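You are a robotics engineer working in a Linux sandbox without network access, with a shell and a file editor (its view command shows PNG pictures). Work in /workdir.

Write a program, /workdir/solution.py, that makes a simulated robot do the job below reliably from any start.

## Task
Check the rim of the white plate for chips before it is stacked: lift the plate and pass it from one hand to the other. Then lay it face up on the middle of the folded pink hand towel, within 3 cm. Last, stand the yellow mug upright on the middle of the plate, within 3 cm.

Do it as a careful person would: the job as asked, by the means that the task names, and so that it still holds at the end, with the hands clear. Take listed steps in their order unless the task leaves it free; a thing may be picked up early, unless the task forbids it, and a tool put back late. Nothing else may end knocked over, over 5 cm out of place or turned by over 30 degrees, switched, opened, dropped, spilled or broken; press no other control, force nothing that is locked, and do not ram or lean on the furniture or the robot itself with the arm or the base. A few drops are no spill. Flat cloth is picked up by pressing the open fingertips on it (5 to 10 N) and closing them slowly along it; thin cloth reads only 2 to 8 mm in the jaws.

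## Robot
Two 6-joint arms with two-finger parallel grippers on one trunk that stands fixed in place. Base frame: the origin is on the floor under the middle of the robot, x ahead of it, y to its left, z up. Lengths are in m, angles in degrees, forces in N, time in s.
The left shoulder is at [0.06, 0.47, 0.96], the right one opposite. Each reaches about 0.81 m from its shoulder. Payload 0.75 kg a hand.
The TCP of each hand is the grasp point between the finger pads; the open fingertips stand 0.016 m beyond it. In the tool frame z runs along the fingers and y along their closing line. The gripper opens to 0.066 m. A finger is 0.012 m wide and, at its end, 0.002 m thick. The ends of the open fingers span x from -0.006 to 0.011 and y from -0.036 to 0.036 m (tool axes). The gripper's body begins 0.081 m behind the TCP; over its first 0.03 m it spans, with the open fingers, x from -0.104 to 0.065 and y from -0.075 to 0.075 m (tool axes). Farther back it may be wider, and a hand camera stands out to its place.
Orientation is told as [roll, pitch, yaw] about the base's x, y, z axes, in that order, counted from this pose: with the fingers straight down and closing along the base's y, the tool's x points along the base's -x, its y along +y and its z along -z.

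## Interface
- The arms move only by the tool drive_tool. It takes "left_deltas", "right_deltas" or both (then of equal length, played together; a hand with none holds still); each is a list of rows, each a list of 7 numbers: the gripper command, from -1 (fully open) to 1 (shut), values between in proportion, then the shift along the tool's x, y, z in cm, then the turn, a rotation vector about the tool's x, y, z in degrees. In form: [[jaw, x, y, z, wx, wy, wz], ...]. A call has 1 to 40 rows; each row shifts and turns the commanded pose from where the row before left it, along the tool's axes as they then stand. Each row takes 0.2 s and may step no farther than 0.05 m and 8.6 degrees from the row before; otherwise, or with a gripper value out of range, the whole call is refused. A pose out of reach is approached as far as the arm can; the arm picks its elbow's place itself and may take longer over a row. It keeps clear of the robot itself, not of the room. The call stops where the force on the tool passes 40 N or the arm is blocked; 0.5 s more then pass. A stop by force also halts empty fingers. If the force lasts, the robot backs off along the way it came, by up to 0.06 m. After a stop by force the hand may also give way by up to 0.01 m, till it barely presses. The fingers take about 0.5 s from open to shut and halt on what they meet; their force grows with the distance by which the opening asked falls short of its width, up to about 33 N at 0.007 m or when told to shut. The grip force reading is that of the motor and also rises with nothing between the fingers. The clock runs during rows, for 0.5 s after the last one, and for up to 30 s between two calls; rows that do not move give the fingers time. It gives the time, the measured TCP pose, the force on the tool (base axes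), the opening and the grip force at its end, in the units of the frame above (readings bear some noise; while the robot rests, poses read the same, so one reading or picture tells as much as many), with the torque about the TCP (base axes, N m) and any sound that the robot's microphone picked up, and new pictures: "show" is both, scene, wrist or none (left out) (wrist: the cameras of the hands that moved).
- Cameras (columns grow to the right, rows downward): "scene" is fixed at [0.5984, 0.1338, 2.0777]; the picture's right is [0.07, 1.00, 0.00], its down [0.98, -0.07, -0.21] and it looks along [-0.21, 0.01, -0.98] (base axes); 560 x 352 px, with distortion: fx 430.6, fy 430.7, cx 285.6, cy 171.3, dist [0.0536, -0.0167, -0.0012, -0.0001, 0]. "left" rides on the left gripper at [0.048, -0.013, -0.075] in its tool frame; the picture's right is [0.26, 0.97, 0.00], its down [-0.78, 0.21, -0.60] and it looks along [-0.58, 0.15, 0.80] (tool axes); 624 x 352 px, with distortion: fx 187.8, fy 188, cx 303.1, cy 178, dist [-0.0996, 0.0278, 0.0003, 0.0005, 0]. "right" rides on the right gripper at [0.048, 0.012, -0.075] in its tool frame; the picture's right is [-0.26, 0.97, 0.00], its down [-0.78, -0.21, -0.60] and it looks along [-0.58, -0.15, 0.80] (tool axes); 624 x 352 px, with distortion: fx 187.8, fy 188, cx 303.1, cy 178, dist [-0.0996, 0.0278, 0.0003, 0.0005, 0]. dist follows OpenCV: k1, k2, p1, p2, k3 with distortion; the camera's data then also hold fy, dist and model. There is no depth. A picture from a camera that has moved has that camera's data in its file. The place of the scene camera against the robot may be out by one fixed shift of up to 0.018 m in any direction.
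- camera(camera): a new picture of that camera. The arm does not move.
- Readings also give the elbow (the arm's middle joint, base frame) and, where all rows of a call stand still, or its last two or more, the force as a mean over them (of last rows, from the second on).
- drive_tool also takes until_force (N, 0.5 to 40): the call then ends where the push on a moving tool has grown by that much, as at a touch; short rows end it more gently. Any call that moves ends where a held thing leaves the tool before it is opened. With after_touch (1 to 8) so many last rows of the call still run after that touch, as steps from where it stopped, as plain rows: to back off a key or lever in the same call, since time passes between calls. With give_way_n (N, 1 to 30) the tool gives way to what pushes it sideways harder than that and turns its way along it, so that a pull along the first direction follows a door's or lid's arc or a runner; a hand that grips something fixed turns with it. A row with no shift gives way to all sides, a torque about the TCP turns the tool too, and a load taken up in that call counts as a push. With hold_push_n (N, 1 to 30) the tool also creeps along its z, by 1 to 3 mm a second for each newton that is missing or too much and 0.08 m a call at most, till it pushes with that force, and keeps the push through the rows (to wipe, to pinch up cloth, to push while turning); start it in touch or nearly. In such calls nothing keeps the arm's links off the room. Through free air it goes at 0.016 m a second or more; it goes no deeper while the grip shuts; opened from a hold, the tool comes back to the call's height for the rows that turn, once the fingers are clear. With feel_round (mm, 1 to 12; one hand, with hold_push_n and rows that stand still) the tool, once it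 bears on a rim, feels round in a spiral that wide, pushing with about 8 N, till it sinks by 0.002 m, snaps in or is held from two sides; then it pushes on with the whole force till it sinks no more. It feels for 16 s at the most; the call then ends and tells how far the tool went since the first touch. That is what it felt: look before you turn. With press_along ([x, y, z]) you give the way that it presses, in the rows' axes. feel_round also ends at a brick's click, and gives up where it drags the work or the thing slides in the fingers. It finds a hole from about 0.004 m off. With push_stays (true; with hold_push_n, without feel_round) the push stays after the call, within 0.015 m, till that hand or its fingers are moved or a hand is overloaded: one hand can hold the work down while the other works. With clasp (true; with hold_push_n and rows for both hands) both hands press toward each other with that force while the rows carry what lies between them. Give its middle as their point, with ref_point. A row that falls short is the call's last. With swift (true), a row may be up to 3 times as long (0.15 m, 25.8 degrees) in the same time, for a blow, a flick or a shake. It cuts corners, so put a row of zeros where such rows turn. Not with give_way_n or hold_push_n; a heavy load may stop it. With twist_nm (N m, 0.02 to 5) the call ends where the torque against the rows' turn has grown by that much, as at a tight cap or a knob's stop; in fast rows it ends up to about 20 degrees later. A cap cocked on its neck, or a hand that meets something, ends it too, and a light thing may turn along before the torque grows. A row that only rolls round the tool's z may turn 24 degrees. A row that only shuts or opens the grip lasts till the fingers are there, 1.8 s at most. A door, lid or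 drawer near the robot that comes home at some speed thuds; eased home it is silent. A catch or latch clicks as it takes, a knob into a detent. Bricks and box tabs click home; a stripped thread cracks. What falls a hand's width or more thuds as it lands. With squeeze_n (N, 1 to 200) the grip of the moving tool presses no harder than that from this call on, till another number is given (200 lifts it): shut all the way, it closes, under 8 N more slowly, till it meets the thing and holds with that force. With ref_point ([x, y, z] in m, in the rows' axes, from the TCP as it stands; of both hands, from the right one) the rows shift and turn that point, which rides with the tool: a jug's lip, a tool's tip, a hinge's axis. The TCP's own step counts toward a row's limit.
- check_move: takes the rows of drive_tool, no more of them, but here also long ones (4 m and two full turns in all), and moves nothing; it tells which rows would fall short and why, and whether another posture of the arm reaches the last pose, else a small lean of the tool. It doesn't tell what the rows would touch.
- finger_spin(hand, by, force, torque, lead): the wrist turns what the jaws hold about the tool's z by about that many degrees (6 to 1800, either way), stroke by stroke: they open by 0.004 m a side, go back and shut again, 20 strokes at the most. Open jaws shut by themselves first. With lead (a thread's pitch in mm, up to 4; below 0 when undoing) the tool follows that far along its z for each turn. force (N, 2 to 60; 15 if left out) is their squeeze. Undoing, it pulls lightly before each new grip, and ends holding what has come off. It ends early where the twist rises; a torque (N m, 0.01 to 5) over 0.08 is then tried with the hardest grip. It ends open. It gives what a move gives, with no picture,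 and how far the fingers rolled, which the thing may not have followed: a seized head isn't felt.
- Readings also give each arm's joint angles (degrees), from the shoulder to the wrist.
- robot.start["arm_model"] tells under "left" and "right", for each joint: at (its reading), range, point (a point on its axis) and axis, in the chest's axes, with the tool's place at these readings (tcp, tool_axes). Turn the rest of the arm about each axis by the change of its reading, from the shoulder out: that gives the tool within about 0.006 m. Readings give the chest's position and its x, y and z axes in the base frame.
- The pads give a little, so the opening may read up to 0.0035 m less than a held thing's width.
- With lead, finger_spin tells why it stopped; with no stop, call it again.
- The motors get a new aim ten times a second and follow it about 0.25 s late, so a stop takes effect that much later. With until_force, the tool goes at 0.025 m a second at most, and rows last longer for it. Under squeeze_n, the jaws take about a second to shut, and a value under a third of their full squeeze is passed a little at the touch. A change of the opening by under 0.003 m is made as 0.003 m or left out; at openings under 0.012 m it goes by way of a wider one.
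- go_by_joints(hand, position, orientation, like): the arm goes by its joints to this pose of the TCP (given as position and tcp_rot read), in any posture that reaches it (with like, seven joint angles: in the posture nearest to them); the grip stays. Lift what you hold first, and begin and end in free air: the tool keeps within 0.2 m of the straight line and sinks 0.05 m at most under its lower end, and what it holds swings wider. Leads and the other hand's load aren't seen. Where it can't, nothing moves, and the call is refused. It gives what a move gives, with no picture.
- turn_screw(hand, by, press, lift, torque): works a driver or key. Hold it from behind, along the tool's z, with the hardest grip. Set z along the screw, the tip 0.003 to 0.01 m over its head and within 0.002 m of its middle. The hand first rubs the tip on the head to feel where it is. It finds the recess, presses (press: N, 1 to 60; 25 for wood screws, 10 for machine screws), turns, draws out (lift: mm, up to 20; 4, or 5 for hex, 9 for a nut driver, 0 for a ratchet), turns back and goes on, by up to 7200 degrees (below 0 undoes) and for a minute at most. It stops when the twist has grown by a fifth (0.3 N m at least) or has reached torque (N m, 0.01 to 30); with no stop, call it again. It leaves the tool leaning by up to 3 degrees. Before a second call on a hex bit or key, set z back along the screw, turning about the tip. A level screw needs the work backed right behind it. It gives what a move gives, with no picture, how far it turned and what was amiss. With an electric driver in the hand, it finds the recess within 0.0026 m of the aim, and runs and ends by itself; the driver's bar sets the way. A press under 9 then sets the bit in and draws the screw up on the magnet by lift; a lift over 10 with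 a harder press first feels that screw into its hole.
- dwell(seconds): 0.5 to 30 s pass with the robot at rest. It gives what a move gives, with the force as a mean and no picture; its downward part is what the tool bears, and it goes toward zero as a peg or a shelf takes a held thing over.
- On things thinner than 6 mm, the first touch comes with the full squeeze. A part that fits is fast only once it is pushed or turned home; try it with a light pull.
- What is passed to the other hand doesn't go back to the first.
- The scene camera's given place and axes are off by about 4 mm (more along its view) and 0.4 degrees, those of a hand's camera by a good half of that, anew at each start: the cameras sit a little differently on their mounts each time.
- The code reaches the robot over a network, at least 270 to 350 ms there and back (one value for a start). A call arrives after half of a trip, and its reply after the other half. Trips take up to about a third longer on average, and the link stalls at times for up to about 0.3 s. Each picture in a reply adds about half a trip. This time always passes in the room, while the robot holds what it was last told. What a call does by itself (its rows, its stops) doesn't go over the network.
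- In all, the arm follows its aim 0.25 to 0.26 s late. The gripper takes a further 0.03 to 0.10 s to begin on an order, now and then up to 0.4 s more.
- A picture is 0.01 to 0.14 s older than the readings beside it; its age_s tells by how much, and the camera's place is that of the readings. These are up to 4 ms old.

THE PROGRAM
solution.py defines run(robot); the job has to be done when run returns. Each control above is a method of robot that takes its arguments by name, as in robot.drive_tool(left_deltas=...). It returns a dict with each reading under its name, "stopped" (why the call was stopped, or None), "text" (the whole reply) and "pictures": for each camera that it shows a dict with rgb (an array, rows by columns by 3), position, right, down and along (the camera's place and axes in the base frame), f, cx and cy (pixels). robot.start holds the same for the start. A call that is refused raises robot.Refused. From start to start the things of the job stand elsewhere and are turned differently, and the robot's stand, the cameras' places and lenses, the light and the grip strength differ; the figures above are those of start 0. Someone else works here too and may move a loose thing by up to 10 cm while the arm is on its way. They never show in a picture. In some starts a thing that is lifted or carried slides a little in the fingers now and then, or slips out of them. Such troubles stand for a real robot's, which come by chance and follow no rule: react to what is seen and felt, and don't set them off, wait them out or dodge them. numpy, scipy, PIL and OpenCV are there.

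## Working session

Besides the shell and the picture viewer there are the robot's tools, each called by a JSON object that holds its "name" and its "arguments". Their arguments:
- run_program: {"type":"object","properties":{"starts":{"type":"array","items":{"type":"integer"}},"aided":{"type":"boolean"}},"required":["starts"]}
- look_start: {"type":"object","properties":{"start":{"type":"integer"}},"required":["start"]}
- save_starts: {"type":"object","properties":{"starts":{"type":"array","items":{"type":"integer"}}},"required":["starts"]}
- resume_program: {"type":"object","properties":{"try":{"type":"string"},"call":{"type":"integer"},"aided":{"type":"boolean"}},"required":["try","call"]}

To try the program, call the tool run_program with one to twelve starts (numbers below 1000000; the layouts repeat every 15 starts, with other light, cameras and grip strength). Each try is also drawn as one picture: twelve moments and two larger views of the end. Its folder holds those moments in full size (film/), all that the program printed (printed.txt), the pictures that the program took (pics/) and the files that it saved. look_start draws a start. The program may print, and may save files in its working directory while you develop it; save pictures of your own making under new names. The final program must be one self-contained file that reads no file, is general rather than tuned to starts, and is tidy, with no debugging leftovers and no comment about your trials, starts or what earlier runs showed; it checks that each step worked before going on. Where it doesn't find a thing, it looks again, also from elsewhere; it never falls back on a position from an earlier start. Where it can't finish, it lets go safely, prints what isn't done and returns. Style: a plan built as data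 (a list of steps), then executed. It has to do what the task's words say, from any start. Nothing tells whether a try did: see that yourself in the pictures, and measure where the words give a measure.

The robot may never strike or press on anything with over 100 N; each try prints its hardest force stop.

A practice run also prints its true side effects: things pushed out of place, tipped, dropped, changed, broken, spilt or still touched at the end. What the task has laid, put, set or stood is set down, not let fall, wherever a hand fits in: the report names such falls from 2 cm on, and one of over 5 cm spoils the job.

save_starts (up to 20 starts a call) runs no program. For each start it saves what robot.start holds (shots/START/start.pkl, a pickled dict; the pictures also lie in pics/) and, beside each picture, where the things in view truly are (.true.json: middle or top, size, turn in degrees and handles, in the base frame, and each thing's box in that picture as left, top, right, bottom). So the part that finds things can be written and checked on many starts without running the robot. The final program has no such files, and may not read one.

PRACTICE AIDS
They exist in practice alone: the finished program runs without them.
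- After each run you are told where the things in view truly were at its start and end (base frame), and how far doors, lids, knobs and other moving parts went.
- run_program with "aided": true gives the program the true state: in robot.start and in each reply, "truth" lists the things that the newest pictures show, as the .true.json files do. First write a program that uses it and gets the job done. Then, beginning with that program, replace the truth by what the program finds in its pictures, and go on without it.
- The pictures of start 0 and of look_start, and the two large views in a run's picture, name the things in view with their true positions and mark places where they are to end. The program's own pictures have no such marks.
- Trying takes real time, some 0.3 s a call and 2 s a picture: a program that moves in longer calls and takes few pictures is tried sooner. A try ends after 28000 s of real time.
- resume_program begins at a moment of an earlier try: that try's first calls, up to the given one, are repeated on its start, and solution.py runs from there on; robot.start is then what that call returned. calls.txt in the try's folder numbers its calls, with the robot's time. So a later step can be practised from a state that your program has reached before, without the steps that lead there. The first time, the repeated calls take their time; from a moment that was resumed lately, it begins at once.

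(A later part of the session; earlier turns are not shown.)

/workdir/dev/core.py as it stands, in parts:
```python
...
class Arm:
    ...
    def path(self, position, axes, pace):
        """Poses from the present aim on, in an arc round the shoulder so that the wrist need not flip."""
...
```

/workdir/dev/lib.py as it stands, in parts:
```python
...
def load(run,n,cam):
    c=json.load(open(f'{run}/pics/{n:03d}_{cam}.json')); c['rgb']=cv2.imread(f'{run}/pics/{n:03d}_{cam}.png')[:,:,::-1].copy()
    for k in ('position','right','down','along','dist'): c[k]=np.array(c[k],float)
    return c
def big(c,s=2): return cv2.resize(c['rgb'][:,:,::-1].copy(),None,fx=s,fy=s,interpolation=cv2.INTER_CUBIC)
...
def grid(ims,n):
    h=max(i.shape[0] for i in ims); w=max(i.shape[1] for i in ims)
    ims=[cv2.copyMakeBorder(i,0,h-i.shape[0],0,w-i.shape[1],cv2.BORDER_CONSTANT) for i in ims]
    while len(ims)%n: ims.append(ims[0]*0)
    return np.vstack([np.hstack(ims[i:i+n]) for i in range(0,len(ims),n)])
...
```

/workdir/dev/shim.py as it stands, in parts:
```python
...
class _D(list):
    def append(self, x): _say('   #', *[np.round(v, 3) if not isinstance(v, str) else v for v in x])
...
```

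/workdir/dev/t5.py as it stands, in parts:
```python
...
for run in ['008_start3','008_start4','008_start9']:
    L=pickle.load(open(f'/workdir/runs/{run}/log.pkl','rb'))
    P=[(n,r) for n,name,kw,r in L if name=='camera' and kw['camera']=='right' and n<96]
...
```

```bash
cd /workdir/dev; sed -n 352,650p core.py
```

```text
        fall = sample(smooth, pixels - blur * outward) - sample(smooth, pixels + blur * outward)
        score = np.tanh(np.nan_to_num(fall, nan=0.04) / 0.15).mean(axis=1) - 0.004 * (states ** 2).sum(axis=1)
        order = np.argsort(-score)
        best = states[order[:60]]
        states = np.vstack([best, best.repeat(25, axis=0)
                            + random.multivariate_normal(np.zeros(5), 0.4 * np.cov(best.T), 25 * len(best))])
    return fit_rim(picture, feature, Rim(centres[order[0]], normals[order[0]]), radius, [0.005] * 3, 2.0)


def handle_direction(picture, mug):
    """The level direction in which the mug's handle stands out; zero where the picture doesn't show it."""
    body = np.vstack([circle_points(mug.centre - drop * mug.normal, mug.normal, MUG_RADIUS + 0.003, 24)
                      for drop in (0, MUG_HEIGHT)])
    yellow = yellowness(colours(picture))
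    lip = circle_points(mug.centre, mug.normal, MUG_RADIUS, 48)
    glaze = np.nanpercentile(sample(yellow, project(picture, lip)), 85)
    glazed = ramp(yellow / glaze, 0.65, 0.85)
    cv2.fillConvexPoly(glazed, cv2.convexHull(project(picture, body).astype(np.int32)), 0)
    directions = np.array([toward(heading) for heading in range(0, 360, 5)])
    bow = [(0.05, 0.016), (0.058, 0.017), (0.066, 0.022), (0.072, 0.032), (0.072, 0.045)]
    score = np.mean([np.nan_to_num(sample(glazed, project(picture, mug.centre + out * directions - drop * mug.normal)))
                     for out, drop in bow], axis=0)
    DBG.append(('handle', score.max(), 5 * score.argmax()))
    return directions[score.argmax()] if score.max() > 0.35 else np.zeros(3)


# ---------------------------------------------------------------- the arms

class Trouble(Exception):
    """A step did not work out."""


def attitude(heading, dip, roll):
    """Tool axes for fingers that point along the heading, dip below the level and are rolled about themselves."""
    return turn("z", heading) @ turn("y", dip - 90) @ FINGERS_DOWN @ turn("z", roll)


def leaning(normal):
    """The shortest turn that takes the vertical to the given direction."""
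    return Rotation.align_vectors([normal], [UP])[0].as_matrix()


def raised(axes, degrees):
    """The same tool axes with the fingers pointing that much higher."""
    return Rotation.from_rotvec(unit(np.cross(axes[:, 2], UP)) * degrees, degrees=True).as_matrix() @ axes


class Arm:
    """One arm: its readings, the pose it was last sent to, and its moves."""

    def __init__(self, robot, name):
        self.robot, self.name = robot, name
        self.side = 1 if name == "left" else -1
        self.edgewise = -90 * self.side
        self.shoulder = np.array(robot.start["chest position"]) + [0.06, 0.47 * self.side, 0.0]
        self.note(robot.start)
        self.aim, self.aim_axes = self.position, self.axes
        self.opening = OPEN

    def note(self, reply):
        """Takes the readings from a reply; after a stop the aim is where the tool has got to."""
        self.position = np.array(reply[self.name + "_position"])
        self.axes = Rotation.from_euler("xyz", reply[self.name + "_tcp_rot"], degrees=True).as_matrix() @ FINGERS_DOWN
        self.gap = reply[self.name + "_finger_gap"]
        if reply.get("stopped"):
            self.aim, self.aim_axes = self.position, self.axes
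        return reply.get("stopped")

    def holds(self):
        return self.opening == 0 and 0.0015 < self.gap < 0.025

    def heading_to(self, point):
        return heading_of(point - self.shoulder)

    def reaches(self, position, axes):
        return np.linalg.norm(position - HAND_LENGTH * axes[:, 2] - self.shoulder) < FULL_STRETCH

    def flattened(self, position, axes):
        """The pose with the fingers pointing as much higher as the arm needs to reach it."""
        for lean in range(50):
            if self.reaches(position, raised(axes, lean)):
                return position, raised(axes, lean)
        raise Trouble(f"the place is out of the {self.name} hand's reach")

    def swing_to(self, position, axes):
        """Goes by the joints through free air, with the elbow up and the forearm unrolled."""
        wrist_roll = 90 if abs(axes[2, 1]) > 0.5 else 0
        try:
            reply = self.robot.go_by_joints(
                hand=self.name, position=position.tolist(),
                orientation=Rotation.from_matrix(axes @ FINGERS_DOWN).as_euler("xyz", degrees=True).tolist(),
                like=[-self.side * self.heading_to(position), 0, 0, 100, 0, 20, wrist_roll])
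        except self.robot.Refused:
            self.move(position, axes)
            return
        self.aim, self.aim_axes = position, axes
        if stopped := self.note(reply):
            raise Trouble(stopped)

    def path(self, position, axes, pace):
        """Poses from the present aim on, in an arc round the shoulder so that the wrist need not flip."""
        first, last = self.heading_to(self.aim), self.heading_to(position)
        start, end = turn("z", -first) @ (self.aim - self.shoulder), turn("z", -last) @ (position - self.shoulder)
        start_axes = turn("z", -first) @ self.aim_axes
        twist = Rotation.from_matrix(start_axes.T @ turn("z", -last) @ axes).as_rotvec()
        degrees = np.degrees(np.linalg.norm(twist)) + abs(last - first)
        count = int(min(40, max(np.linalg.norm(position - self.aim) / pace, degrees / 5) + 1))
        poses = []
        for share in np.linspace(0, 1, count + 1):
            swing = turn("z", first + share * (last - first))
            poses.append((self.shoulder + swing @ (start + share * (end - start)),
                          swing @ start_axes @ Rotation.from_rotvec(share * twist).as_matrix()))
        return poses

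    def drive(self, rows):
        jaw = 1 - 2 * self.opening / OPEN
        return self.note(self.robot.drive_tool(**{self.name + "_deltas": [[jaw, *map(float, row)] for row in rows]}))

    def move(self, position, axes=None, pace=0.02):
        """Sends the tool to a pose, by at most pace (m) a row."""
        loaded = self.holds()
        poses = self.path(position, self.aim_axes if axes is None else axes, pace)
        rows = [np.r_[100 * a.T @ (q - p), Rotation.from_matrix(a.T @ b).as_rotvec(degrees=True)]
                for (p, a), (q, b) in zip(poses, poses[1:])]
        stopped = self.drive(rows)
        if not stopped:
            self.aim, self.aim_axes = poses[-1]
        if loaded and not self.holds():
            raise Trouble(f"the {self.name} hand lost its load")
        if stopped:
            raise Trouble(stopped)

    def shift(self, by, pace=0.02):
        self.move(self.aim + by, pace=pace)

    def rise_to(self, z):
        if self.aim[2] < z:
            self.shift((z - self.aim[2]) * UP, 0.015)

    def reach(self, position, axes):
        """Like move, and then makes up for the sag and friction of the joints."""
        self.move(position + 0.004 * UP, axes, 0.01)
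        for _ in range(3):
            miss = position - self.position
            if np.linalg.norm(miss * [1, 1, 0.6]) < 0.0025:
                break
            self.shift(miss * [0.9, 0.9, 1.1], 0.01)

    def set_jaws(self, opening):
        self.opening = opening
        if self.drive(np.zeros((3, 6))):
            self.drive(np.zeros((3, 6)))

    def lower_till_borne(self, farthest):
        """Sinks in small steps till the tool falls behind its aim; tells whether it came to that."""
        step, lags = 0.004, [self.position[2] - self.aim[2]]
        for _ in range(int(farthest / step)):
            self.shift(-step * UP)
            lags.append(self.position[2] - self.aim[2])
            if lags[-1] - min(lags[-7:]) > 0.006:
                return True
        return False

    def park(self, inward=0.0):
        """Takes the empty hand up and out of the way, fingers down."""
        self.rise_to(CLEAR_Z)
        heading = -self.side * inward
        self.swing_to(self.shoulder + 0.27 * toward(heading) + 0.19 * UP, attitude(heading, 85, 0))


# ---------------------------------------------------------------- grips

def plate_grip(arm, plate, heading, steeper=0.0):
    """The tool's pose with one finger over and one under the plate's sloping rim."""
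    lean = leaning(plate.normal)
    inward = attitude(heading, PLATE_SLOPE, 0)[:, 2]
    offset = PLATE_BITE * inward - PLATE_RADIUS * toward(heading) + 0.012 * np.tan(np.radians(steeper)) * UP
    return plate.centre + lean @ offset, lean @ attitude(heading, PLATE_SLOPE + steeper, arm.edgewise)


def carry_plate(arm, place, heading, z):
    """Brings the held plate over the place, level, with its rim at height z."""
    position, axes = plate_grip(arm, Rim(level(place) + z * UP, UP), heading)
    arm.move(position, raised(axes, LOAD_SAG), 0.015)


def release_plate(arm):
    arm.set_jaws(0.016)
    arm.shift(0.005 * UP - 0.04 * arm.aim_axes[:, 2], 0.005)
    arm.shift(0.03 * UP - 0.008 * arm.aim_axes[:, 2], 0.01)
    arm.rise_to(CLEAR_Z)


def mug_grip(arm, mug, side, dip):
    """The tool's pose astride the mug's wall, on its left (side 1) or right (-1) as seen from the shoulder."""
    wall = (MUG_RADIUS + MUG_BORE) / 2
    heading = arm.heading_to(mug.centre) + side * np.degrees(np.arcsin(wall / apart(mug.centre, arm.shoulder)))
    lean = leaning(mug.normal)
    offset = wall * toward(heading + 90 * side) - MUG_BITE * UP
    return arm.flattened(mug.centre + lean @ offset, lean @ attitude(heading, dip, 0))


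@dataclass
class MugHold:
    """How the mug was taken: where its foot stood, where that is from the tool, and the tool's axes at heading 0."""
    origin: np.ndarray
    foot_in_tool: np.ndarray
    upright: np.ndarray

    def pose(self, arm, foot):
        """The tool's pose that has the mug's foot at the given place, as upright as the arm's reach lets it."""
        position = foot
        for lean in range(30):
            for _ in range(3):
                axes = raised(turn("z", arm.heading_to(position)) @ self.upright, lean)
                position = foot - axes @ self.foot_in_tool + MUG_BORE * np.sin(np.radians(lean)) * UP
            if arm.reaches(position, axes):
                DBG.append(('lean', lean))
                return position, axes
        raise Trouble(f"the {arm.name} hand can't stand the mug that far out")


def release_mug(arm):
    arm.set_jaws(0.06)
    arm.move(*arm.flattened(arm.aim + 0.075 * UP, arm.aim_axes), 0.01)
    arm.move(*arm.flattened(arm.aim + 0.06 * UP - 0.06 * unit(level(arm.aim_axes[:, 2])), arm.aim_axes), 0.015)
    arm.park()


# ---------------------------------------------------------------- the job

class Job:
    """The steps of the job and what has been seen so far."""

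    def __init__(self, robot):
        self.robot = robot
        self.left, self.right = Arm(robot, "left"), Arm(robot, "right")
        self.white = {}
        self.plate = self.towel = self.mug = None
        self.handle = np.zeros(3)
        self.perch = None
        self.scene_to_hand = np.zeros(3)
        self.mug_hold = None
        self.passed = self.plate_laid = self.mug_stood = False

    # Looking

    def picture(self, camera):
        """A new picture, with the colour that white has in it."""
        picture = self.robot.camera(camera=camera)["pictures"][camera]
        return {**picture, "camera": camera, "white": self.white.get(camera, np.full(3, 215.0))}

    def learn_white(self, picture, plate):
        picture["white"] = self.white.setdefault(picture["camera"], plate_colour(picture, plate))

    def views(self):
        """The scene as it is, then with the free hands at other places, and last these hands' own views."""
        yield "scene"
        free = [arm for arm in (self.left, self.right) if not arm.holds()]
        for cameras, places in ((["scene"], (0, 45)), ([arm.name for arm in free], (45, 20, 0))):
            for inward in places:
                for arm in free:
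                    arm.park(inward)
                yield from cameras

    def seek(self, name, finder):
        for camera in self.views():
            if found := finder(self.picture(camera)):
                return found
        raise Trouble(f"the {name} is not to be seen")

    def see_plate(self, picture):
        plate = find_plate(picture)
        if plate:
            self.plate = plate
            self.learn_white(picture, plate)
        return plate

    def see_towel(self, picture):
        towel = find_towel(picture)
        self.towel = towel or self.towel
        return towel

    def see_mug(self, picture):
        mug = self.plate_laid and find_mug_on_plate(picture, self.plate) or find_mug(picture)
        if mug:
            self.mug, self.handle = mug, handle_direction(picture, mug)
        return mug

    def survey(self):
        picture = self.picture("scene")
        for name, finder in (("plate", self.see_plate), ("towel", self.see_towel), ("mug", self.see_mug)):
            if not finder(picture):
                self.seek(name, finder)
                picture = self.picture("scene")
        self.perch = self.plate.centre

    def spot_plate(self, arm, guess, slack, lean_slack, least_seen):
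        """The plate's rim as the hand's own camera has it."""
```

{"name": "run_program", "arguments": {"starts": [15,16,17,18,19,20,21,22], "aided": true}}

```text
start 15: the program ran to its end; ended at 159 s after 107 calls; force stops 0; side effects: none; picture: runs/011_start15/film.png
truly, at the start (base frame, m): plate middle [0.56, 0.27, 0.967], turned -90.0 degrees; folded hand towel middle [0.476, 0.07, 0.888], turned -174.0 degrees; mug middle [0.462, -0.3, 0.908], turned -90.0 degrees; grey thread drawer middle [0.07, -0.734, 1.187], slid to 0.0 (shut 0.0, open 0.117); thimbles drawer middle [0.07, -0.734, 1.103], slid to 0.0 (shut 0.0, open 0.117); white buttons drawer middle [0.07, -0.734, 1.271], slid to 0.0 (shut 0.0, open 0.117); mug middle [0.52, 0.531, 0.908], turned -90.0 degrees; pink thread drawer middle [-0.03, -0.734, 1.187], slid to 0.0 (shut 0.0, open 0.117); chalk drawer middle [-0.03, -0.734, 1.103], slid to 0.0 (shut 0.0, open 0.117); black buttons drawer middle [-0.03, -0.734, 1.271], slid to 0.0 (shut 0.0, open 0.117); toggles drawer middle [-0.03, -0.734, 1.019], slid to 0.0 (shut 0.0, open 0.117)
truly, at the end (base frame, m): plate middle [0.47, 0.064, 0.917], turned -89.0 degrees; folded hand towel middle [0.474, 0.074, 0.883], turned -174.0 degrees; mug middle [0.467, 0.045, 0.958], turned -48.0 degrees; mug middle [0.52, 0.531, 0.908], turned -90.0 degrees; thimbles drawer middle [0.07, -0.734, 1.103], slid to 0.0 (shut 0.0, open 0.117); grey thread drawer middle [0.07, -0.734, 1.187], slid to 0.0 (shut 0.0, open 0.117); mug middle [0.56, 0.251, 0.908], turned -90.0 degrees; curtain rings drawer middle [0.07, -0.734, 1.019], slid to 0.0 (shut 0.0, open 0.117); white buttons drawer middle [0.07, -0.734, 1.271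], slid to 0.0 (shut 0.0, open 0.117)
truly, parts that move: grey thread drawer slides from 0 (shut) to 117 (open) mm: 0 at the start, 0 to 0 on the way, 0 at the end; thimbles drawer slides from 0 (shut) to 117 (open) mm: 0 at the start, 0 to 0 on the way, 0 at the end; white buttons drawer slides from 0 (shut) to 117 (open) mm: 0 at the start, 0 to 0 on the way, 0 at the end; pink thread drawer slides from 0 (shut) to 117 (open) mm: 0 at the start, 0 to 0 on the way, 0 at the end; chalk drawer slides from 0 (shut) to 117 (open) mm: 0 at the start, 0 to 0 on the way, 0 at the end; black buttons drawer slides from 0 (shut) to 117 (open) mm: 0 at the start, 0 to 0 on the way, 0 at the end; toggles drawer slides from 0 (shut) to 117 (open) mm: 0 at the start, 0 to 0 on the way, 0 at the end; left bench drawer slides from 0 (shut) to 328 (open) mm: 0 at the start, 0 to 0 on the way, 0 at the end
SCENARIO drop left [0.405 0.137 1.041]
pass the plate to the other hand: dropped
The plate lies 0.7 cm from the towel's middle, the mug stands 1.9 cm from the plate's middle.
Done.

start 16: the program ran to its end; ended at 164 s after 103 calls; force stops 0; side effects: dinner plate was dropped, not set down; plate was let fall 7 cm into its place; picture: runs/011_start16/film.png
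truly, at the start (base frame, m): plate middle [0.56, 0.27, 0.967], turned -90.0 degrees; folded hand towel middle [0.48, 0.055, 0.888], turned 168.0 degrees; mug middle [0.479, -0.273, 0.908], turned -90.0 degrees; mug middle [0.52, 0.531, 0.908], turned -90.0 degrees
truly, at the end (base frame, m): plate middle [0.479, 0.055, 0.917], turned -97.0 degrees; folded hand towel middle [0.48, 0.056, 0.883], turned 168.0 degrees; mug middle [0.471, 0.041, 0.958], turned -42.0 degrees; mug middle [0.52, 0.531, 0.908], turned -90.0 degrees; mug middle [0.56, 0.251, 0.908], turned -90.0 degrees
truly, parts that move: left bench drawer slides from 0 (shut) to 328 (open) mm: 0 at the start, 0 to 0 on the way, 0 at the end; battery tester contact arm turns from 0 (shut) to 95 (open) degrees: 95 at the start, 95 to 95 on the way, 95 at the end; battery tester test button slides from 0 (shut) to 2 (open) mm: -0 at the start, -0 to -0 on the way, -0 at the end; middle bench drawer slides from 0 (shut) to 328 (open) mm: 0 at the start, 0 to 0 on the way, 0 at the end
SCENARIO drop right [ 0.41  -0.024  1.024]
lay the plate on the towel: dropped
The plate lies 0.3 cm from the towel's middle, the mug stands 2.2 cm from the plate's middle.
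Done.

start 17: the program ran to its end; ended at 136 s after 90 calls; force stops 0; side effects: none; picture: runs/011_start17/film.png
truly, at the start (base frame, m): plate middle [0.46, 0.27, 0.967], turned -90.0 degrees; folded hand towel middle [0.456, -0.045, 0.888], turned 82.0 degrees; mug middle [0.319, -0.337, 0.908], turned -90.0 degrees; mug middle [0.46, 0.251, 0.908], turned -90.0 degrees; rechargeable battery middle [0.613, -0.106, 0.871], turned 17.0 degrees; rechargeable battery middle [0.608, -0.19, 0.871], turned -174.0 degrees
truly, at the end (base frame, m): plate middle [0.452, -0.035, 0.916], turned -123.0 degrees; folded hand towel middle [0.456, -0.045, 0.882], turned 82.0 degrees; mug middle [0.45, -0.044, 0.957], turned -76.0 degrees; mug middle [0.42, 0.531, 0.908], turned -90.0 degrees; mug middle [0.46, 0.251, 0.908], turned -90.0 degrees; stud press lever middle [0.654, -0.67, 1.127], turned to -0.0 degrees (shut 0.0, open 28.0); press stud middle [0.59, -0.458, 0.866], turned -90.0 degrees; press stud middle [0.59, -0.522, 0.866], turned -90.0 degrees; press stud middle [0.597, -0.49, 0.866], turned -90.0 degrees; rolled socks middle [0.586, -0.32, 0.883]; press stud middle [0.612, -0.514, 0.866], turned -90.0 degrees; stud tray middle [0.62, -0.49, 0.866], turned -90.0 degrees; press stud middle [0.626, -0.479, 0.866], turned -90.0 degrees; press stud middle [0.626, -0.497, 0.866], turned -90.0 degrees; press stud middle [0.628, -0.53, 0.866], turned -90.0 degrees; press stud middle [0.64, -0.443, 0.866], turned -90.0 degrees
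truly, parts that move: left bench drawer slides from 0 (shut) to 328 (open) mm: 0 at the start, 0 to 0 on the way, 0 at the end; battery tester contact arm turns from 0 (shut) to 95 (open) degrees: 95 at the start, 95 to 95 on the way, 95 at the end; battery tester test button slides from 0 (shut) to 2 (open) mm: -0 at the start, -0 to -0 on the way, -0 at the end; middle bench drawer slides from 0 (shut) to 328 (open) mm: 0 at the start, 0 to 0 on the way, 0 at the end; right bench drawer slides from 0 (shut) to 328 (open) mm: 0 at the start, 0 to 0 on the way, 0 at the end; stud press lever turns from 0 (shut) to 28 (open) degrees: -0 at the start, -0 to -0 on the way, -0 at the end
SCENARIO drop right [ 0.388 -0.11   0.986]
lay the plate on the towel: dropped
The plate lies 0.9 cm from the towel's middle, the mug stands 1.0 cm from the plate's middle.
Done.

start 18: the program ran to its end; ended at 189 s after 129 calls; force stops 0; side effects: dinner plate was dropped, not set down; plate was let fall 14 cm into its place; picture: runs/011_start18/film.png
truly, at the start (base frame, m): plate middle [0.51, 0.32, 0.967], turned -90.0 degrees; folded hand towel middle [0.455, 0.055, 0.888], turned -172.0 degrees; mug middle [0.492, -0.306, 0.908], turned -90.0 degrees; mug middle [0.51, 0.301, 0.908], turned -90.0 degrees
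truly, at the end (base frame, m): plate middle [0.666, 0.344, 0.873], turned -35.0 degrees; folded hand towel middle [0.455, 0.055, 0.888], turned -172.0 degrees; mug middle [0.492, -0.306, 0.908], turned -90.0 degrees; mug middle [0.508, 0.301, 0.908], turned -89.0 degrees
truly, parts that move: left bench drawer slides from 0 (shut) to 328 (open) mm: 0 at the start, 0 to 0 on the way, 0 at the end; battery tester contact arm turns from 0 (shut) to 95 (open) degrees: 95 at the start, 95 to 95 on the way, 95 at the end; middle bench drawer slides from 0 (shut) to 328 (open) mm: 0 at the start, 0 to 0 on the way, 0 at the end; battery tester test button slides from 0 (shut) to 2 (open) mm: -0 at the start, -0 to -0 on the way, -0 at the end; curtain rings drawer slides from 0 (shut) to 117 (open) mm: 0 at the start, 0 to 0 on the way, 0 at the end; stud press lever turns from 0 (shut) to 28 (open) degrees: -0 at the start, -0 to -0 on the way, -0 at the end; rubber feet drawer slides from 0 (shut) to 105 (open) mm: 0 at the start, 0 to 0 on the way, 0 at the end
SCENARIO drop left [0.433 0.373 1.037]
lift the plate: dropped
lift the plate: the left hand's camera doesn't show the plate's rim
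lift the plate: the left hand's camera doesn't show the plate's rim
lift the plate: the left hand's camera doesn't show the plate's rim
lift the plate: the left hand's camera doesn't show the plate's rim
Not done: lift the plate; pass the plate to the other hand; lay the plate on the towel; lift the mug; stand the mug on the plate

start 19: the program ran to its end; ended at 151 s after 100 calls; force stops 0; side effects: none; picture: runs/011_start19/film.png
truly, at the start (base frame, m): plate middle [0.46, 0.22, 0.967], turned -90.0 degrees; folded hand towel middle [0.396, -0.128, 0.888], turned 84.0 degrees; mug middle [0.51, -0.53, 0.908], turned -90.0 degrees; mug middle [0.46, 0.201, 0.908], turned -90.0 degrees; rechargeable battery middle [0.608, -0.24, 0.871], turned -174.0 degrees; rechargeable battery middle [0.613, -0.156, 0.871], turned 17.0 degrees; rolled socks middle [0.585, -0.37, 0.883]; rechargeable battery middle [0.626, -0.198, 0.871], turned -76.0 degrees
truly, at the end (base frame, m): plate middle [0.393, -0.129, 0.917], turned -123.0 degrees; folded hand towel middle [0.396, -0.128, 0.883], turned 84.0 degrees; mug middle [0.403, -0.134, 0.958], turned -53.0 degrees; mug middle [0.42, 0.481, 0.908], turned -90.0 degrees; rolled socks middle [0.585, -0.37, 0.883]; mug middle [0.46, 0.201, 0.908], turned -90.0 degrees; press stud middle [0.59, -0.508, 0.866], turned -90.0 degrees; press stud middle [0.597, -0.54, 0.866], turned -90.0 degrees; press stud middle [0.59, -0.572, 0.866], turned -90.0 degrees; press stud middle [0.612, -0.564, 0.866], turned -90.0 degrees; stud tray middle [0.62, -0.54, 0.866], turned -90.0 degrees; press stud middle [0.626, -0.529, 0.866], turned -90.0 degrees; stud press lever middle [0.654, -0.72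, 1.127], turned to -0.0 degrees (shut 0.0, open 28.0); press stud middle [0.626, -0.547, 0.866], turned -90.0 degrees; press stud middle [0.64, -0.493, 0.866], turned -90.0 degrees; press stud middle [0.627, -0.58, 0.866], turned -90.0 degrees
truly, parts that move: left bench drawer slides from 0 (shut) to 328 (open) mm: 0 at the start, 0 to 0 on the way, 0 at the end; battery tester contact arm turns from 0 (shut) to 95 (open) degrees: 95 at the start, 95 to 95 on the way, 95 at the end; battery tester test button slides from 0 (shut) to 2 (open) mm: -0 at the start, -0 to -0 on the way, -0 at the end; middle bench drawer slides from 0 (shut) to 328 (open) mm: 0 at the start, 0 to 0 on the way, 0 at the end; stud press lever turns from 0 (shut) to 28 (open) degrees: -0 at the start, -0 to -0 on the way, -0 at the end
SCENARIO drop right [ 0.508 -0.473  0.98 ]
lift the mug: dropped
The plate lies 0.4 cm from the towel's middle, the mug stands 1.1 cm from the plate's middle.
Done.

start 20: the program ran to its end; ended at 125 s after 87 calls; force stops 0; side effects: mug tipped; mug was dropped, not set down; mug was let fall 30 cm into its place; picture: runs/011_start20/film.png
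truly, at the start (base frame, m): plate middle [0.51, 0.27, 0.967], turned -90.0 degrees; folded hand towel middle [0.478, -0.077, 0.888], turned 121.0 degrees; mug middle [0.38, -0.408, 0.908], turned -90.0 degrees; mug middle [0.47, 0.531, 0.908], turned -90.0 degrees
truly, at the end (base frame, m): plate middle [0.469, -0.06, 0.924], turned -117.0 degrees; folded hand towel middle [0.478, -0.077, 0.886], turned 121.0 degrees; mug middle [0.244, -0.246, 0.03], turned 145.0 degrees; mug middle [0.47, 0.531, 0.908], turned -90.0 degrees; mug middle [0.51, 0.251, 0.908], turned -90.0 degrees; stud press lever middle [0.704, -0.67, 1.127], turned to -0.0 degrees (shut 0.0, open 28.0); curtain rings drawer middle [0.02, -0.734, 1.019], slid to 0.0 (shut 0.0, open 0.117); rolled socks middle [0.636, -0.32, 0.883]; stud tray middle [0.67, -0.49, 0.866], turned -90.0 degrees
truly, parts that move: left bench drawer slides from 0 (shut) to 328 (open) mm: 0 at the start, 0 to 0 on the way, 0 at the end; battery tester contact arm turns from 0 (shut) to 95 (open) degrees: 95 at the start, 95 to 95 on the way, 95 at the end; battery tester test button slides from 0 (shut) to 2 (open) mm: -0 at the start, -0 to -0 on the way, -0 at the end; middle bench drawer slides from 0 (shut) to 328 (open) mm: 0 at the start, 0 to 0 on the way, 0 at the end; right bench drawer slides from 0 (shut) to 328 (open) mm: 0 at the start, 0 to 0 on the way, 0 at the end; thimbles drawer slides from 0 (shut) to 117 (open) mm: 0 at the start, 0 to 0 on the way, 0 at the end; curtain rings drawer slides from 0 (shut) to 117 (open) mm: 0 at the start, 0 to 0 on the way, 0 at the end; stud press lever turns from 0 (shut) to 28 (open) degrees: -0 at the start, -0 to -0 on the way, -0 at the end
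SCENARIO drop right [ 0.384 -0.23   1.048]
stand the mug on the plate: dropped
GIVE UP the upright mug is not to be seen

start 21: the program ran to its end; ended at 141 s after 98 calls; force stops 0; side effects: mug tipped; mug was dropped, not set down; mug was let fall 12 cm into its place; picture: runs/011_start21/film.png
truly, at the start (base frame, m): plate middle [0.46, 0.27, 0.967], turned -90.0 degrees; folded hand towel middle [0.39, -0.029, 0.888], turned -110.0 degrees; mug middle [0.51, -0.45, 0.908], turned -90.0 degrees; mug middle [0.46, 0.251, 0.908], turned -90.0 degrees; rechargeable battery middle [0.613, -0.106, 0.871], turned 17.0 degrees
truly, at the end (base frame, m): plate middle [0.389, -0.022, 0.922], turned -111.0 degrees; folded hand towel middle [0.391, -0.028, 0.885], turned -111.0 degrees; mug middle [0.539, -0.158, 0.89], turned -91.0 degrees; mug middle [0.42, 0.531, 0.908], turned -90.0 degrees; mug middle [0.46, 0.251, 0.908], turned -90.0 degrees; press stud middle [0.59, -0.458, 0.866], turned -90.0 degrees; stud press lever middle [0.654, -0.67, 1.127], turned to -0.0 degrees (shut 0.0, open 28.0); rolled socks middle [0.585, -0.32, 0.883]; stud tray middle [0.62, -0.49, 0.866], turned -90.0 degrees; press stud middle [0.626, -0.479, 0.866], turned -90.0 degrees; press stud middle [0.626, -0.497, 0.866], turned -90.0 degrees; press stud middle [0.639, -0.515, 0.866], turned -90.0 degrees; press stud middle [0.649, -0.462, 0.866], turned -90.0 degrees; press stud middle [0.651, -0.495, 0.866], turned -90.0 degrees; press stud middle [0.646, -0.536, 0.866], turned -90.0 degrees; left bench drawer middle [0.472, 0.474, 0.721], slid to 0.0 (shut 0.0, open 0.328)
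truly, parts that move: left bench drawer slides from 0 (shut) to 328 (open) mm: 0 at the start, 0 to 0 on the way, 0 at the end; battery tester contact arm turns from 0 (shut) to 95 (open) degrees: 95 at the start, 95 to 95 on the way, 95 at the end; battery tester test button slides from 0 (shut) to 2 (open) mm: -0 at the start, -0 to -0 on the way, -0 at the end; middle bench drawer slides from 0 (shut) to 328 (open) mm: 0 at the start, 0 to 0 on the way, 0 at the end; stud press lever turns from 0 (shut) to 28 (open) degrees: -0 at the start, -0 to -0 on the way, -0 at the end; stud press ram slides from 0 (shut) to 46 (open) mm: -0 at the start, -0 to -0 on the way, -0 at the end
lift the mug: the right hand's camera doesn't show the mug's rim
stand the mug on the plate: the right hand's camera doesn't show the plate's rim
SCENARIO drop right [ 0.435 -0.13   1.057]
GIVE UP the upright mug is not to be seen

start 22: the program ran to its end; ended at 175 s after 123 calls; force stops 0; side effects: none; picture: runs/011_start22/film.png
truly, at the start (base frame, m): plate middle [0.51, 0.27, 0.967], turned -90.0 degrees; folded hand towel middle [0.483, -0.125, 0.888], turned -5.0 degrees; mug middle [0.382, -0.433, 0.908], turned -90.0 degrees; mug middle [0.47, 0.531, 0.908], turned -90.0 degrees
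truly, at the end (base frame, m): plate middle [0.478, -0.122, 0.918], turned -139.0 degrees; folded hand towel middle [0.483, -0.125, 0.883], turned -5.0 degrees; mug middle [0.482, -0.13, 0.959], turned -65.0 degrees; mug middle [0.47, 0.531, 0.908], turned -90.0 degrees; mug middle [0.51, 0.251, 0.908], turned -90.0 degrees; press stud middle [0.64, -0.458, 0.866], turned -90.0 degrees; press stud middle [0.64, -0.522, 0.866], turned -90.0 degrees; press stud middle [0.647, -0.49, 0.866], turned -90.0 degrees; stud press lever middle [0.704, -0.67, 1.127], turned to -0.0 degrees (shut 0.0, open 28.0); rolled socks middle [0.635, -0.32, 0.883]; stud tray middle [0.67, -0.49, 0.866], turned -90.0 degrees; press stud middle [0.676, -0.479, 0.866], turned -90.0 degrees; press stud middle [0.676, -0.497, 0.866], turned -90.0 degrees; press stud middle [0.677, -0.53, 0.866], turned -90.0 degrees
truly, parts that move: left bench drawer slides from 0 (shut) to 328 (open) mm: 0 at the start, 0 to 0 on the way, 0 at the end; battery tester contact arm turns from 0 (shut) to 95 (open) degrees: 95 at the start, 95 to 95 on the way, 95 at the end; battery tester test button slides from 0 (shut) to 2 (open) mm: -0 at the start, -0 to -0 on the way, -0 at the end; middle bench drawer slides from 0 (shut) to 328 (open) mm: 0 at the start, 0 to 0 on the way, 0 at the end; right bench drawer slides from 0 (shut) to 328 (open) mm: 0 at the start, 0 to 0 on the way, 0 at the end; stud press lever turns from 0 (shut) to 28 (open) degrees: -0 at the start, -0 to -0 on the way, -0 at the end
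SCENARIO drop left [ 0.459 -0.009  1.04 ]
pass the plate to the other hand: dropped
stand the mug on the plate: the right hand's camera doesn't show the plate's rim
stand the mug on the plate: the right hand's camera doesn't show the plate's rim
The plate lies 0.5 cm from the towel's middle, the mug stands 1.0 cm from the plate's middle.
Done.
```

```bash
cd /workdir/dev; python summ.py '011_*'; grep -n -A40 'STEP lift the mug' ../runs/011_start21/trace.txt | cut -c1-220 | head -90
```

```text
011_start15 P [-10 -3] axis [-13 10] box [-17 -9] tw [2 4] ptilt 6 mtilt 12 seen .89 .56 .55 .90 .63 .5 .80 .75 .55 .92 .76 .64 .30 lgap0.0-4.8 rgap3.6-4.8 Fmax 32
011_start16 P [-1 0] axis [-15 17] box [-16 -2] tw [1 1] ptilt 3 mtilt 10 seen .85 .67 .66 .9 .74 .66 .85 .54 .39 .77 .60 .64 .35 lgap3.9-4.0 rgap0.0-4.6 Fmax 30
011_start17 P [ 5 10] axis [ 3 12] box [-8 -5] tw [0 0] ptilt 9 mtilt 3 seen .73 .70 .65 .8 .90 .61 .87 .63 .69 .37 lgap4.0-4.4 rgap3.5-4.4 Fmax 31
011_start18 P [358  5] axis [-608 -240] box [-624 -252] tw [0 0] ptilt 0 mtilt 0 seen .94 .74 .56 .3 .18 .23 .36 lgap0.0-3.8 Fmax 23
011_start19 P [-3 1] axis [6 9] box [ 3 -11] tw [0 0] ptilt 3 mtilt 2 MUGMOVED0.01 seen .77 .72 .65 .82 .69 .59 .57 .78 .75 .75 .75 .60 .46 lgap3.7-3.7 rgap0.0-5.1 Fmax 21
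011_start20 P [ 5 19] axis [-287  0] box [-291  19] tw [0 0] ptilt 5 mtilt 89 MUGMOVED0.90 seen .93 .49 .58 .92 .72 .6 .88 .72 lgap5.1-5.3 rgap0.0-5.3 Fmax 18 thud, thud@62
011_start21 P [4 5] axis [ -3 -190] box [ -19 -202] tw [1 0] ptilt 6 mtilt 89 MUGMOVED0.29 seen .79 .56 .55 .66 .70 .6 .21 .85 .72 .30 lgap5.1-5.4 rgap0.0-4.5 Fmax 24
011_start22 P [-2 5] axis [ 3 10] box [-2 -9] tw [0 0] ptilt 5 mtilt 2 seen .69 .63 .65 .64 .75 .50 .46 .85 .65 .67 .57 .8 .78 .3 .31 .35 .4 lgap0.0-4.0 rgap3.7-4.7 Fmax 30
81:   # STEP lift the mug
82-49 cam scene P[0.39,-0.022,0.922]y-111.0t0 F[0.391,-0.028,0.885]y-111.0t0 M[0.51,-0.45,0.908]y-90.0t0
83-   # mug on plate 0.135
84-   # mug 0.833 0.958
85-   # handle 0.58 155
86-50 go r 76.6 [0.5041,-0.4101,1.0548] [0.1,-12.4,7.5] [-16,-2,-8] 0.0157 0.0 [9,81,0,78,0] 
87-51 dr r 78.1 [0.5044,-0.4106,1.0099] [0.0,-12.4,7.5] [2,1,6] 0.0397 0.1 [10,88,0,70,0] 
88-52 cam scene P[0.39,-0.022,0.922]y-111.0t0 F[0.391,-0.028,0.885]y-111.0t0 M[0.486,-0.499,0.908]y-90.0t0
89-   # mug on plate 0.144
90-   # mug 0.247 0.358
91-53 cam right P[0.39,-0.022,0.922]y-111.0t0 F[0.391,-0.028,0.885]y-111.0t0 M[0.472,-0.525,0.908]y-90.0t0
92-   # spotmug [ 0.536 -0.452  0.967] [ 7.611 -2.498] 0.217
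93-lift the mug: the right hand's camera doesn't show the mug's rim
94-54 dr l 81.0 [0.3316,0.4699,1.145] [0.1,-4.0,0.1] [2,0,1] 0.0659 0.1 [-17,92,0,102,0] 
95-55 dr r 82.5 [0.5042,-0.4107,1.008] [0.0,-12.3,7.5] [-1,0,3] 0.0397 0.0 [10,88,0,70,0] 
96-56 dr r 83.9 [0.5041,-0.4108,1.0078] [-0.1,-12.2,7.5] [-1,-1,4] 0.0397 0.0 [10,88,0,70,0] 
97-57 dr r 86.0 [0.4962,-0.4118,1.0385] [-0.1,-10.0,7.5] [0,-1,-9] 0.0397 0.1 [9,83,0,78,0] 
98-58 dr r 87.1 [0.4966,-0.4118,1.0487] [-0.1,-10.1,7.5] [0,0,-8] 0.0397 0.1 [9,81,0,80,0] 
99-59 go r 88.6 [0.3362,-0.469,1.144] [0.0,-4.2,0.1] [12,0,8] 0.0397 0.1 [-16,91,0,101,0] 
100:   # STEP lift the mug
101-60 cam scene P[0.39,-0.022,0.922]y-111.0t0 F[0.391,-0.028,0.885]y-111.0t0 M[0.472,-0.525,0.908]y-90.0t0
102-   # mug on plate 0.154
103-   # mug 0.819 0.942
104-   # handle 0.61 195
105-61 go r 91.0 [0.4683,-0.4818,1.0556] [-0.2,-11.6,-1.5] [-13,0,-5] 0.0397 0.1 [2,90,0,77,0] 
106-62 dr r 92.5 [0.4706,-0.4836,1.0116] [-0.2,-12.5,-1.6] [1,1,5] 0.0397 0.0 [2,97,0,68,0] 
107-63 cam scene P[0.39,-0.022,0.922]y-111.0t0 F[0.391,-0.028,0.885]y-111.0t0 M[0.472,-0.525,0.908]y-90.0t0
108-   # mug on plate 0.129
109-   # mug 0.441 0.708
110-   # handle 0.63 150
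111-64 cam right P[0.39,-0.022,0.922]y-111.0t0 F[0.391,-0.028,0.885]y-111.0t0 M[0.472,-0.525,0.908]y-90.0t0
112-   # spotmug [ 0.469 -0.504  0.958] [ 1.691 -1.222] 0.85
113-   # handle 0.8 270
114-65 dr r 95.4 [0.4697,-0.4696,0.9934] [1.1,-11.0,-0.2] [1,-1,7] 0.0397 0.1 [4,99,1,66,-1] 
115-66 cam right P[0.39,-0.022,0.922]y-111.0t0 F[0.391,-0.028,0.885]y-111.0t0 M[0.472,-0.525,0.908]y-90.0t0
116-   # spotmug [ 0.468 -0.503  0.957] [ 1.584 -1.356] 0.725
117-   # handle 0.6 270
118-67 dr r 98.1 [0.4674,-0.4677,0.9475] [1.1,-11.1,-0.1] [2,-1,6] 0.0397 0.1 [6,106,1,58,-1] 
119-68 dr r 100.2 [0.4677,-0.467,0.9468] [1.3,-11.1,0.8] [0,0,6] 0.0045 33.3 [6,106,2,58,-2] 
120-   # lean 0
121-69 dr r 102.3 [0.4656,-0.4659,0.9765] [1.7,-8.1,0.3] [1,0,-12] 0.0042 32.8 [6,100,2,67,-2] 
122-   # STEP stand the mug on the plate
123-   # lean 0
124-70 dr r 106.2 [0.3935,-0.1977,0.9913] [1.6,-10.1,38.8] [-12,-10,-7] 0.0042 33.1 [8,94,2,68,-1] 
125-   # lean 0
126-71 dr r 108.0 [0.3944,-0.1941,1.0502] [1.7,-9.2,39.0] [-6,-5,-11] 0.0042 33.0 [8,82,2,81,-1] 
127-   # lean 0
128-72 dr r 110.1 [0.4345,-0.1315,1.056] [1.5,-9.8,41.8] [-15,-14,-12] 0.0042 33.1 [23,59,2,88,0] 
129-73 cam right P[0.39,-0.022,0.922]y-111.0t0 F[0.391,-0.028,0.885]y-111.0t0 M[0.467,-0.173,1.014]y-55.0t4
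130-   # spot [ 14.438  -3.643 -21.389] [ 8.269 -2.015] 0.308
131-stand the mug on the plate: the right hand's camera doesn't show the plate's rim
132-74 dr l 112.3 [0.3311,0.4699,1.1456] [0.1,-4.2,0.1] [2,0,0] 0.0659 0.1 [-17,92,0,102,0] 
133-75 dr r 113.8 [0.4349,-0.1304,1.0568] [1.5,-9.9,41.9] [-12,-11,-10] 0.0042 32.7 [24,58,2,88,0] 
134-76 dr r 114.9 [0.4349,-0.1302,1.0569] [1.5,-9.9,41.9] [-13,-12,-9] 0.0042 33.2 [24,58,2,88,0] 
135-SCENARIO drop right [ 0.435 -0.13   1.057]
136-77 dr r 116.6 [0.4353,-0.1294,1.057] [1.6,-10.1,41.9] [3,3,4] 0.0141 0.0 [24,58,2,88,0] 
137-78 dr r 118.3 [0.4351,-0.1294,1.057] [1.6,-10.0,41.9] [-8,-6,-3] 0.0 25.2 [24,58,2,88,0] 
138:   # STEP lift the mug
139-79 cam scene P[0.389,-0.022,0.922]y-111.0t0 F[0.391,-0.028,0.885]y-111.0t0 M[0.539,-0.158,0.89]y-91.0t89
140-   # mug on plate 0.124
141-   # mug 0.291 0.367
142-80 go l 120.0 [0.331,0.4699,1.1457] [0.1,-4.2,0.1] [2,0,0] 0.0659 0.0 [-17,92,0,102,0] 
143-81 dr r 121.1 [0.4346,-0.13,1.0602] [1.6,-10.0,41.9] [-14,-13,-10] 0.0 25.3 [24,58,2,89,0] 
144-82 go r 123.0 [0.3358,-0.4688,1.1436] [0.0,-3.8,0.3] [12,1,7] 0.0 25.0 [-16,91,0,101,0] 
145-83 cam scene P[0.389,-0.022,0.922]y-111.0t0 F[0.391,-0.028,0.885]y-111.0t0 M[0.539,-0.158,0.89]y-91.0t89
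146-   # mug on plate 0.133
147-   # mug 0.184 0.3
148-84 go l 125.7 [0.2537,0.279,1.1448] [0.0,-4.1,-44.7] [3,-2,3] 0.0659 0.1 [-17,92,0,101,0] 
149-85 go r 127.6 [0.2546,-0.2771,1.1434] [0.1,-3.6,44.7] [8,7,8] 0.0 24.3 [-16,91,0,102,0] 
150-86 cam scene P[0.389,-0.022,0.922]y-111.0t0 F[0.391,-0.028,0.885]y-111.0t0 M[0.539,-0.158,0.89]y-91.0t89
151-   # mug on plate 0.131
152-   # mug 0.185 0.275
153-87 go l 129.4 [0.2529,0.2781,1.1448] [0.0,-4.1,-44.9] [3,-2,2] 0.0659 0.0 [-17,92,0,101,0] 
154-88 go r 130.5 [0.254,-0.277,1.1434] [0.1,-3.6,44.8] [8,6,6] 0.0 25.0 [-17,92,0,102,0] 
155-89 cam left P[0.389,-0.022,0.922]y-111.0t0 F[0.391,-0.028,0.885]y-111.0t0 M[0.539,-0.158,0.89]y-91.0t89
156-   # mug on plate 0.214
157-   # mug 0.26 0.35
158-90 cam right P[0.389,-0.022,0.922]y-111.0t0 F[0.391,-0.028,0.885]y-111.0t0 M[0.539,-0.158,0.89]y-91.0t89
159-   # mug on plate 0.163
160-   # mug 0.133 0.292
161-91 go l 133.8 [0.3149,0.3755,1.1454] [0.0,-4.2,-20.3] [3,-3,2] 0.0659 0.0 [-17,92,0,101,0] 
162-92 go r 135.3 [0.3154,-0.3749,1.1436] [-0.2,-3.6,20.4] [4,2,1] 0.0 24.8 [-17,92,0,102,0] 
163-93 cam left P[0.389,-0.022,0.922]y-111.0t0 F[0.391,-0.028,0.885]y-111.0t0 M[0.539,-0.158,0.89]y-91.0t89
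164-   # mug on plate 0.302
165-   # mug 0.253 0.45
166-94 cam right P[0.389,-0.022,0.922]y-111.0t0 F[0.391,-0.028,0.885]y-111.0t0 M[0.539,-0.158,0.89]y-91.0t89
167-   # mug on plate 0.183
168-   # mug 0.147 0.0
169-95 go l 138.1 [0.3305,0.4684,1.1458] [0.2,-4.2,-0.5] [-2,-1,-4] 0.0659 0.0 [-17,92,0,102,0] 
170-96 go r 139.6 [0.3323,-0.4688,1.1438] [0.0,-3.6,0.3] [3,1,-1] 0.0 24.8 [-17,92,0,102,0] 
```

```bash
cd /workdir/dev; grep -n -A60 'STEP stand the mug' ../runs/011_start22/trace.txt | cut -c1-200 | head -40; ls ../runs/011_start22/pics | grep png | tr '\n' ' '
```

```text
148:   # STEP stand the mug on the plate
149-   # lean 0
150-90 dr r 131.8 [0.3866,-0.2914,0.9944] [-2.4,-8.1,29.1] [-11,-7,-6] 0.0047 32.1 [-1,105,-3,69,2] 
151-   # lean 0
152-91 dr r 133.7 [0.3901,-0.2885,1.0488] [-2.5,-7.0,29.2] [-4,-2,-10] 0.0047 31.7 [-1,94,-3,80,1] 
153-   # lean 0
154-92 dr r 136.1 [0.4888,-0.2419,1.055] [-2.3,-7.7,28.4] [-20,-10,-11] 0.0047 31.9 [20,63,-2,89,1] 
155-93 cam right P[0.478,-0.122,0.923]y-139.0t0 F[0.483,-0.125,0.886]y-5.0t0 M[0.503,-0.292,1.016]y-84.0t2
156-   # spot [ -1.792  -8.238 -26.299] [ 6.194 -1.928] 0.3
157-stand the mug on the plate: the right hand's camera doesn't show the plate's rim
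158-94 dr l 138.3 [0.3319,0.4698,1.145] [0.1,-4.0,0.0] [1,-1,1] 0.066 0.0 [-17,92,0,102,0] 
159-95 dr r 139.7 [0.4895,-0.2419,1.0551] [-2.3,-7.7,28.4] [-15,-7,-9] 0.0047 32.1 [21,63,-2,89,1] 
160-96 dr r 140.7 [0.4896,-0.242,1.0551] [-2.3,-7.7,28.4] [-13,-8,-10] 0.0047 32.2 [21,63,-2,89,1] 
161:   # STEP stand the mug on the plate
162-   # lean 0
163-97 dr r 141.8 [0.4898,-0.242,1.0551] [-2.3,-7.7,28.4] [-13,-6,-8] 0.0047 31.5 [21,63,-2,89,1] 
164-   # lean 0
165-98 dr r 142.8 [0.4899,-0.242,1.0551] [-2.3,-7.7,28.4] [-12,-6,-8] 0.0047 32.0 [21,63,-2,89,1] 
166-99 cam right P[0.478,-0.122,0.923]y-139.0t0 F[0.483,-0.125,0.886]y-5.0t0 M[0.504,-0.292,1.016]y-85.0t2
167-   # spot [ -2.5    -8.344 -24.156] [ 4.264 -1.151] 0.317
168-stand the mug on the plate: the right hand's camera doesn't show the plate's rim
169-100 dr l 144.8 [0.3317,0.4698,1.1452] [0.1,-4.0,0.0] [2,0,1] 0.066 0.1 [-17,92,0,102,0] 
170-101 dr r 146.3 [0.4901,-0.2421,1.055] [-2.3,-7.7,28.3] [-10,-5,-6] 0.0047 32.0 [21,63,-2,89,1] 
171-102 dr r 147.3 [0.4902,-0.2421,1.055] [-2.3,-7.7,28.3] [-10,-5,-6] 0.0047 32.3 [21,63,-2,89,1] 
172:   # STEP stand the mug on the plate
173-   # lean 0
174-103 dr r 148.3 [0.4903,-0.2421,1.0549] [-2.3,-7.7,28.3] [-9,-4,-6] 0.0047 32.0 [21,63,-2,89,1] 
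175-   # lean 0
176-104 dr r 149.3 [0.4903,-0.2421,1.0548] [-2.3,-7.7,28.3] [-8,-5,-6] 0.0047 31.8 [21,63,-2,89,1] 
177-105 cam right P[0.478,-0.122,0.923]y-139.0t0 F[0.483,-0.125,0.886]y-5.0t0 M[0.504,-0.293,1.015]y-85.0t2
178-   # spot [ -2.166  -8.121 -25.564] [ 4.376 -2.006] 0.35
179-   # lean 0
180-106 dr r 153.1 [0.4085,-0.1195,1.055] [-2.4,-7.7,45.5] [-14,-16,-11] 0.0047 32.0 [22,60,-2,90,1] 
181-107 cam right P[0.478,-0.122,0.923]y-139.0t0 F[0.483,-0.125,0.886]y-5.0t0 M[0.436,-0.163,1.016]y-67.0t2
182-   # spot [10.776  5.379 18.219] [1.917 3.601] 0.4
183-   # lean 3
184-108 dr r 155.5 [0.4455,-0.0903,1.0449] [-3.1,-10.5,45.1] [-20,-20,-13] 0.0047 31.9 [32,46,-3,91,0] 
185-   # lean 0
186-109 dr r 157.2 [0.4497,-0.0867,1.0182] [-2.5,-8.2,44.9] [1,2,5] 0.0047 32.1 [35,46,-2,90,0] 
187-110 dr r 158.5 [0.4532,-0.0882,1.0103] [-2.5,-8.2,44.9] [1,2,4] 0.0047 32.0 [35,48,-2,89,0] 
000_left.png 000_right.png 000_scene.png 001_scene.png 002_scene.png 004_scene.png 005_left.png 007_left.png 011_left.png 014_left.png 033_scene.png 035_scene.png 037_left.png 041_left.png 044_left.png 052_scene.png 054_scene.png 055_right.png 057_right.png 061_right.png 066_right.png 073_scene.png 075_scene.png 077_scene.png 093_scene.png 094_scene.png 097_scene.png 098_right.png 100_right.png 110_right.png 116_right.png 123_right.png 126_right.png 143_scene.png 144_scene.png 
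```

```bash
cd /workdir/dev; cat > v1.py <<'EOF'
import sys; sys.path.insert(0,'/workdir/dev')
from lib import *
def pic(run,n):
    L=pickle.load(open(f'/workdir/runs/{run}/log.pkl','rb'))
    for k,name,kw,r in L:
        if k==n: return r['pictures'][kw['camera']], r
if __name__=='__main__':
    ims=[]
    for a in sys.argv[2:]:
        run,n=a.split(':'); p,r=pic(run,int(n)); im=big(p,1.5) if False else cv2.resize(p['rgb'][:,:,::-1].copy(),None,fx=1.4,fy=1.4,interpolation=cv2.INTER_CUBIC)
        cv2.putText(im,a,(5,15),0,0.5,(0,0,255),1); ims.append(im)
    cv2.imwrite('/tmp/v.png',grid(ims,int(sys.argv[1])))
EOF
python v1.py 2 011_start22:93 011_start22:107 011_start21:73 011_start21:53
```

```text
(no output)
```

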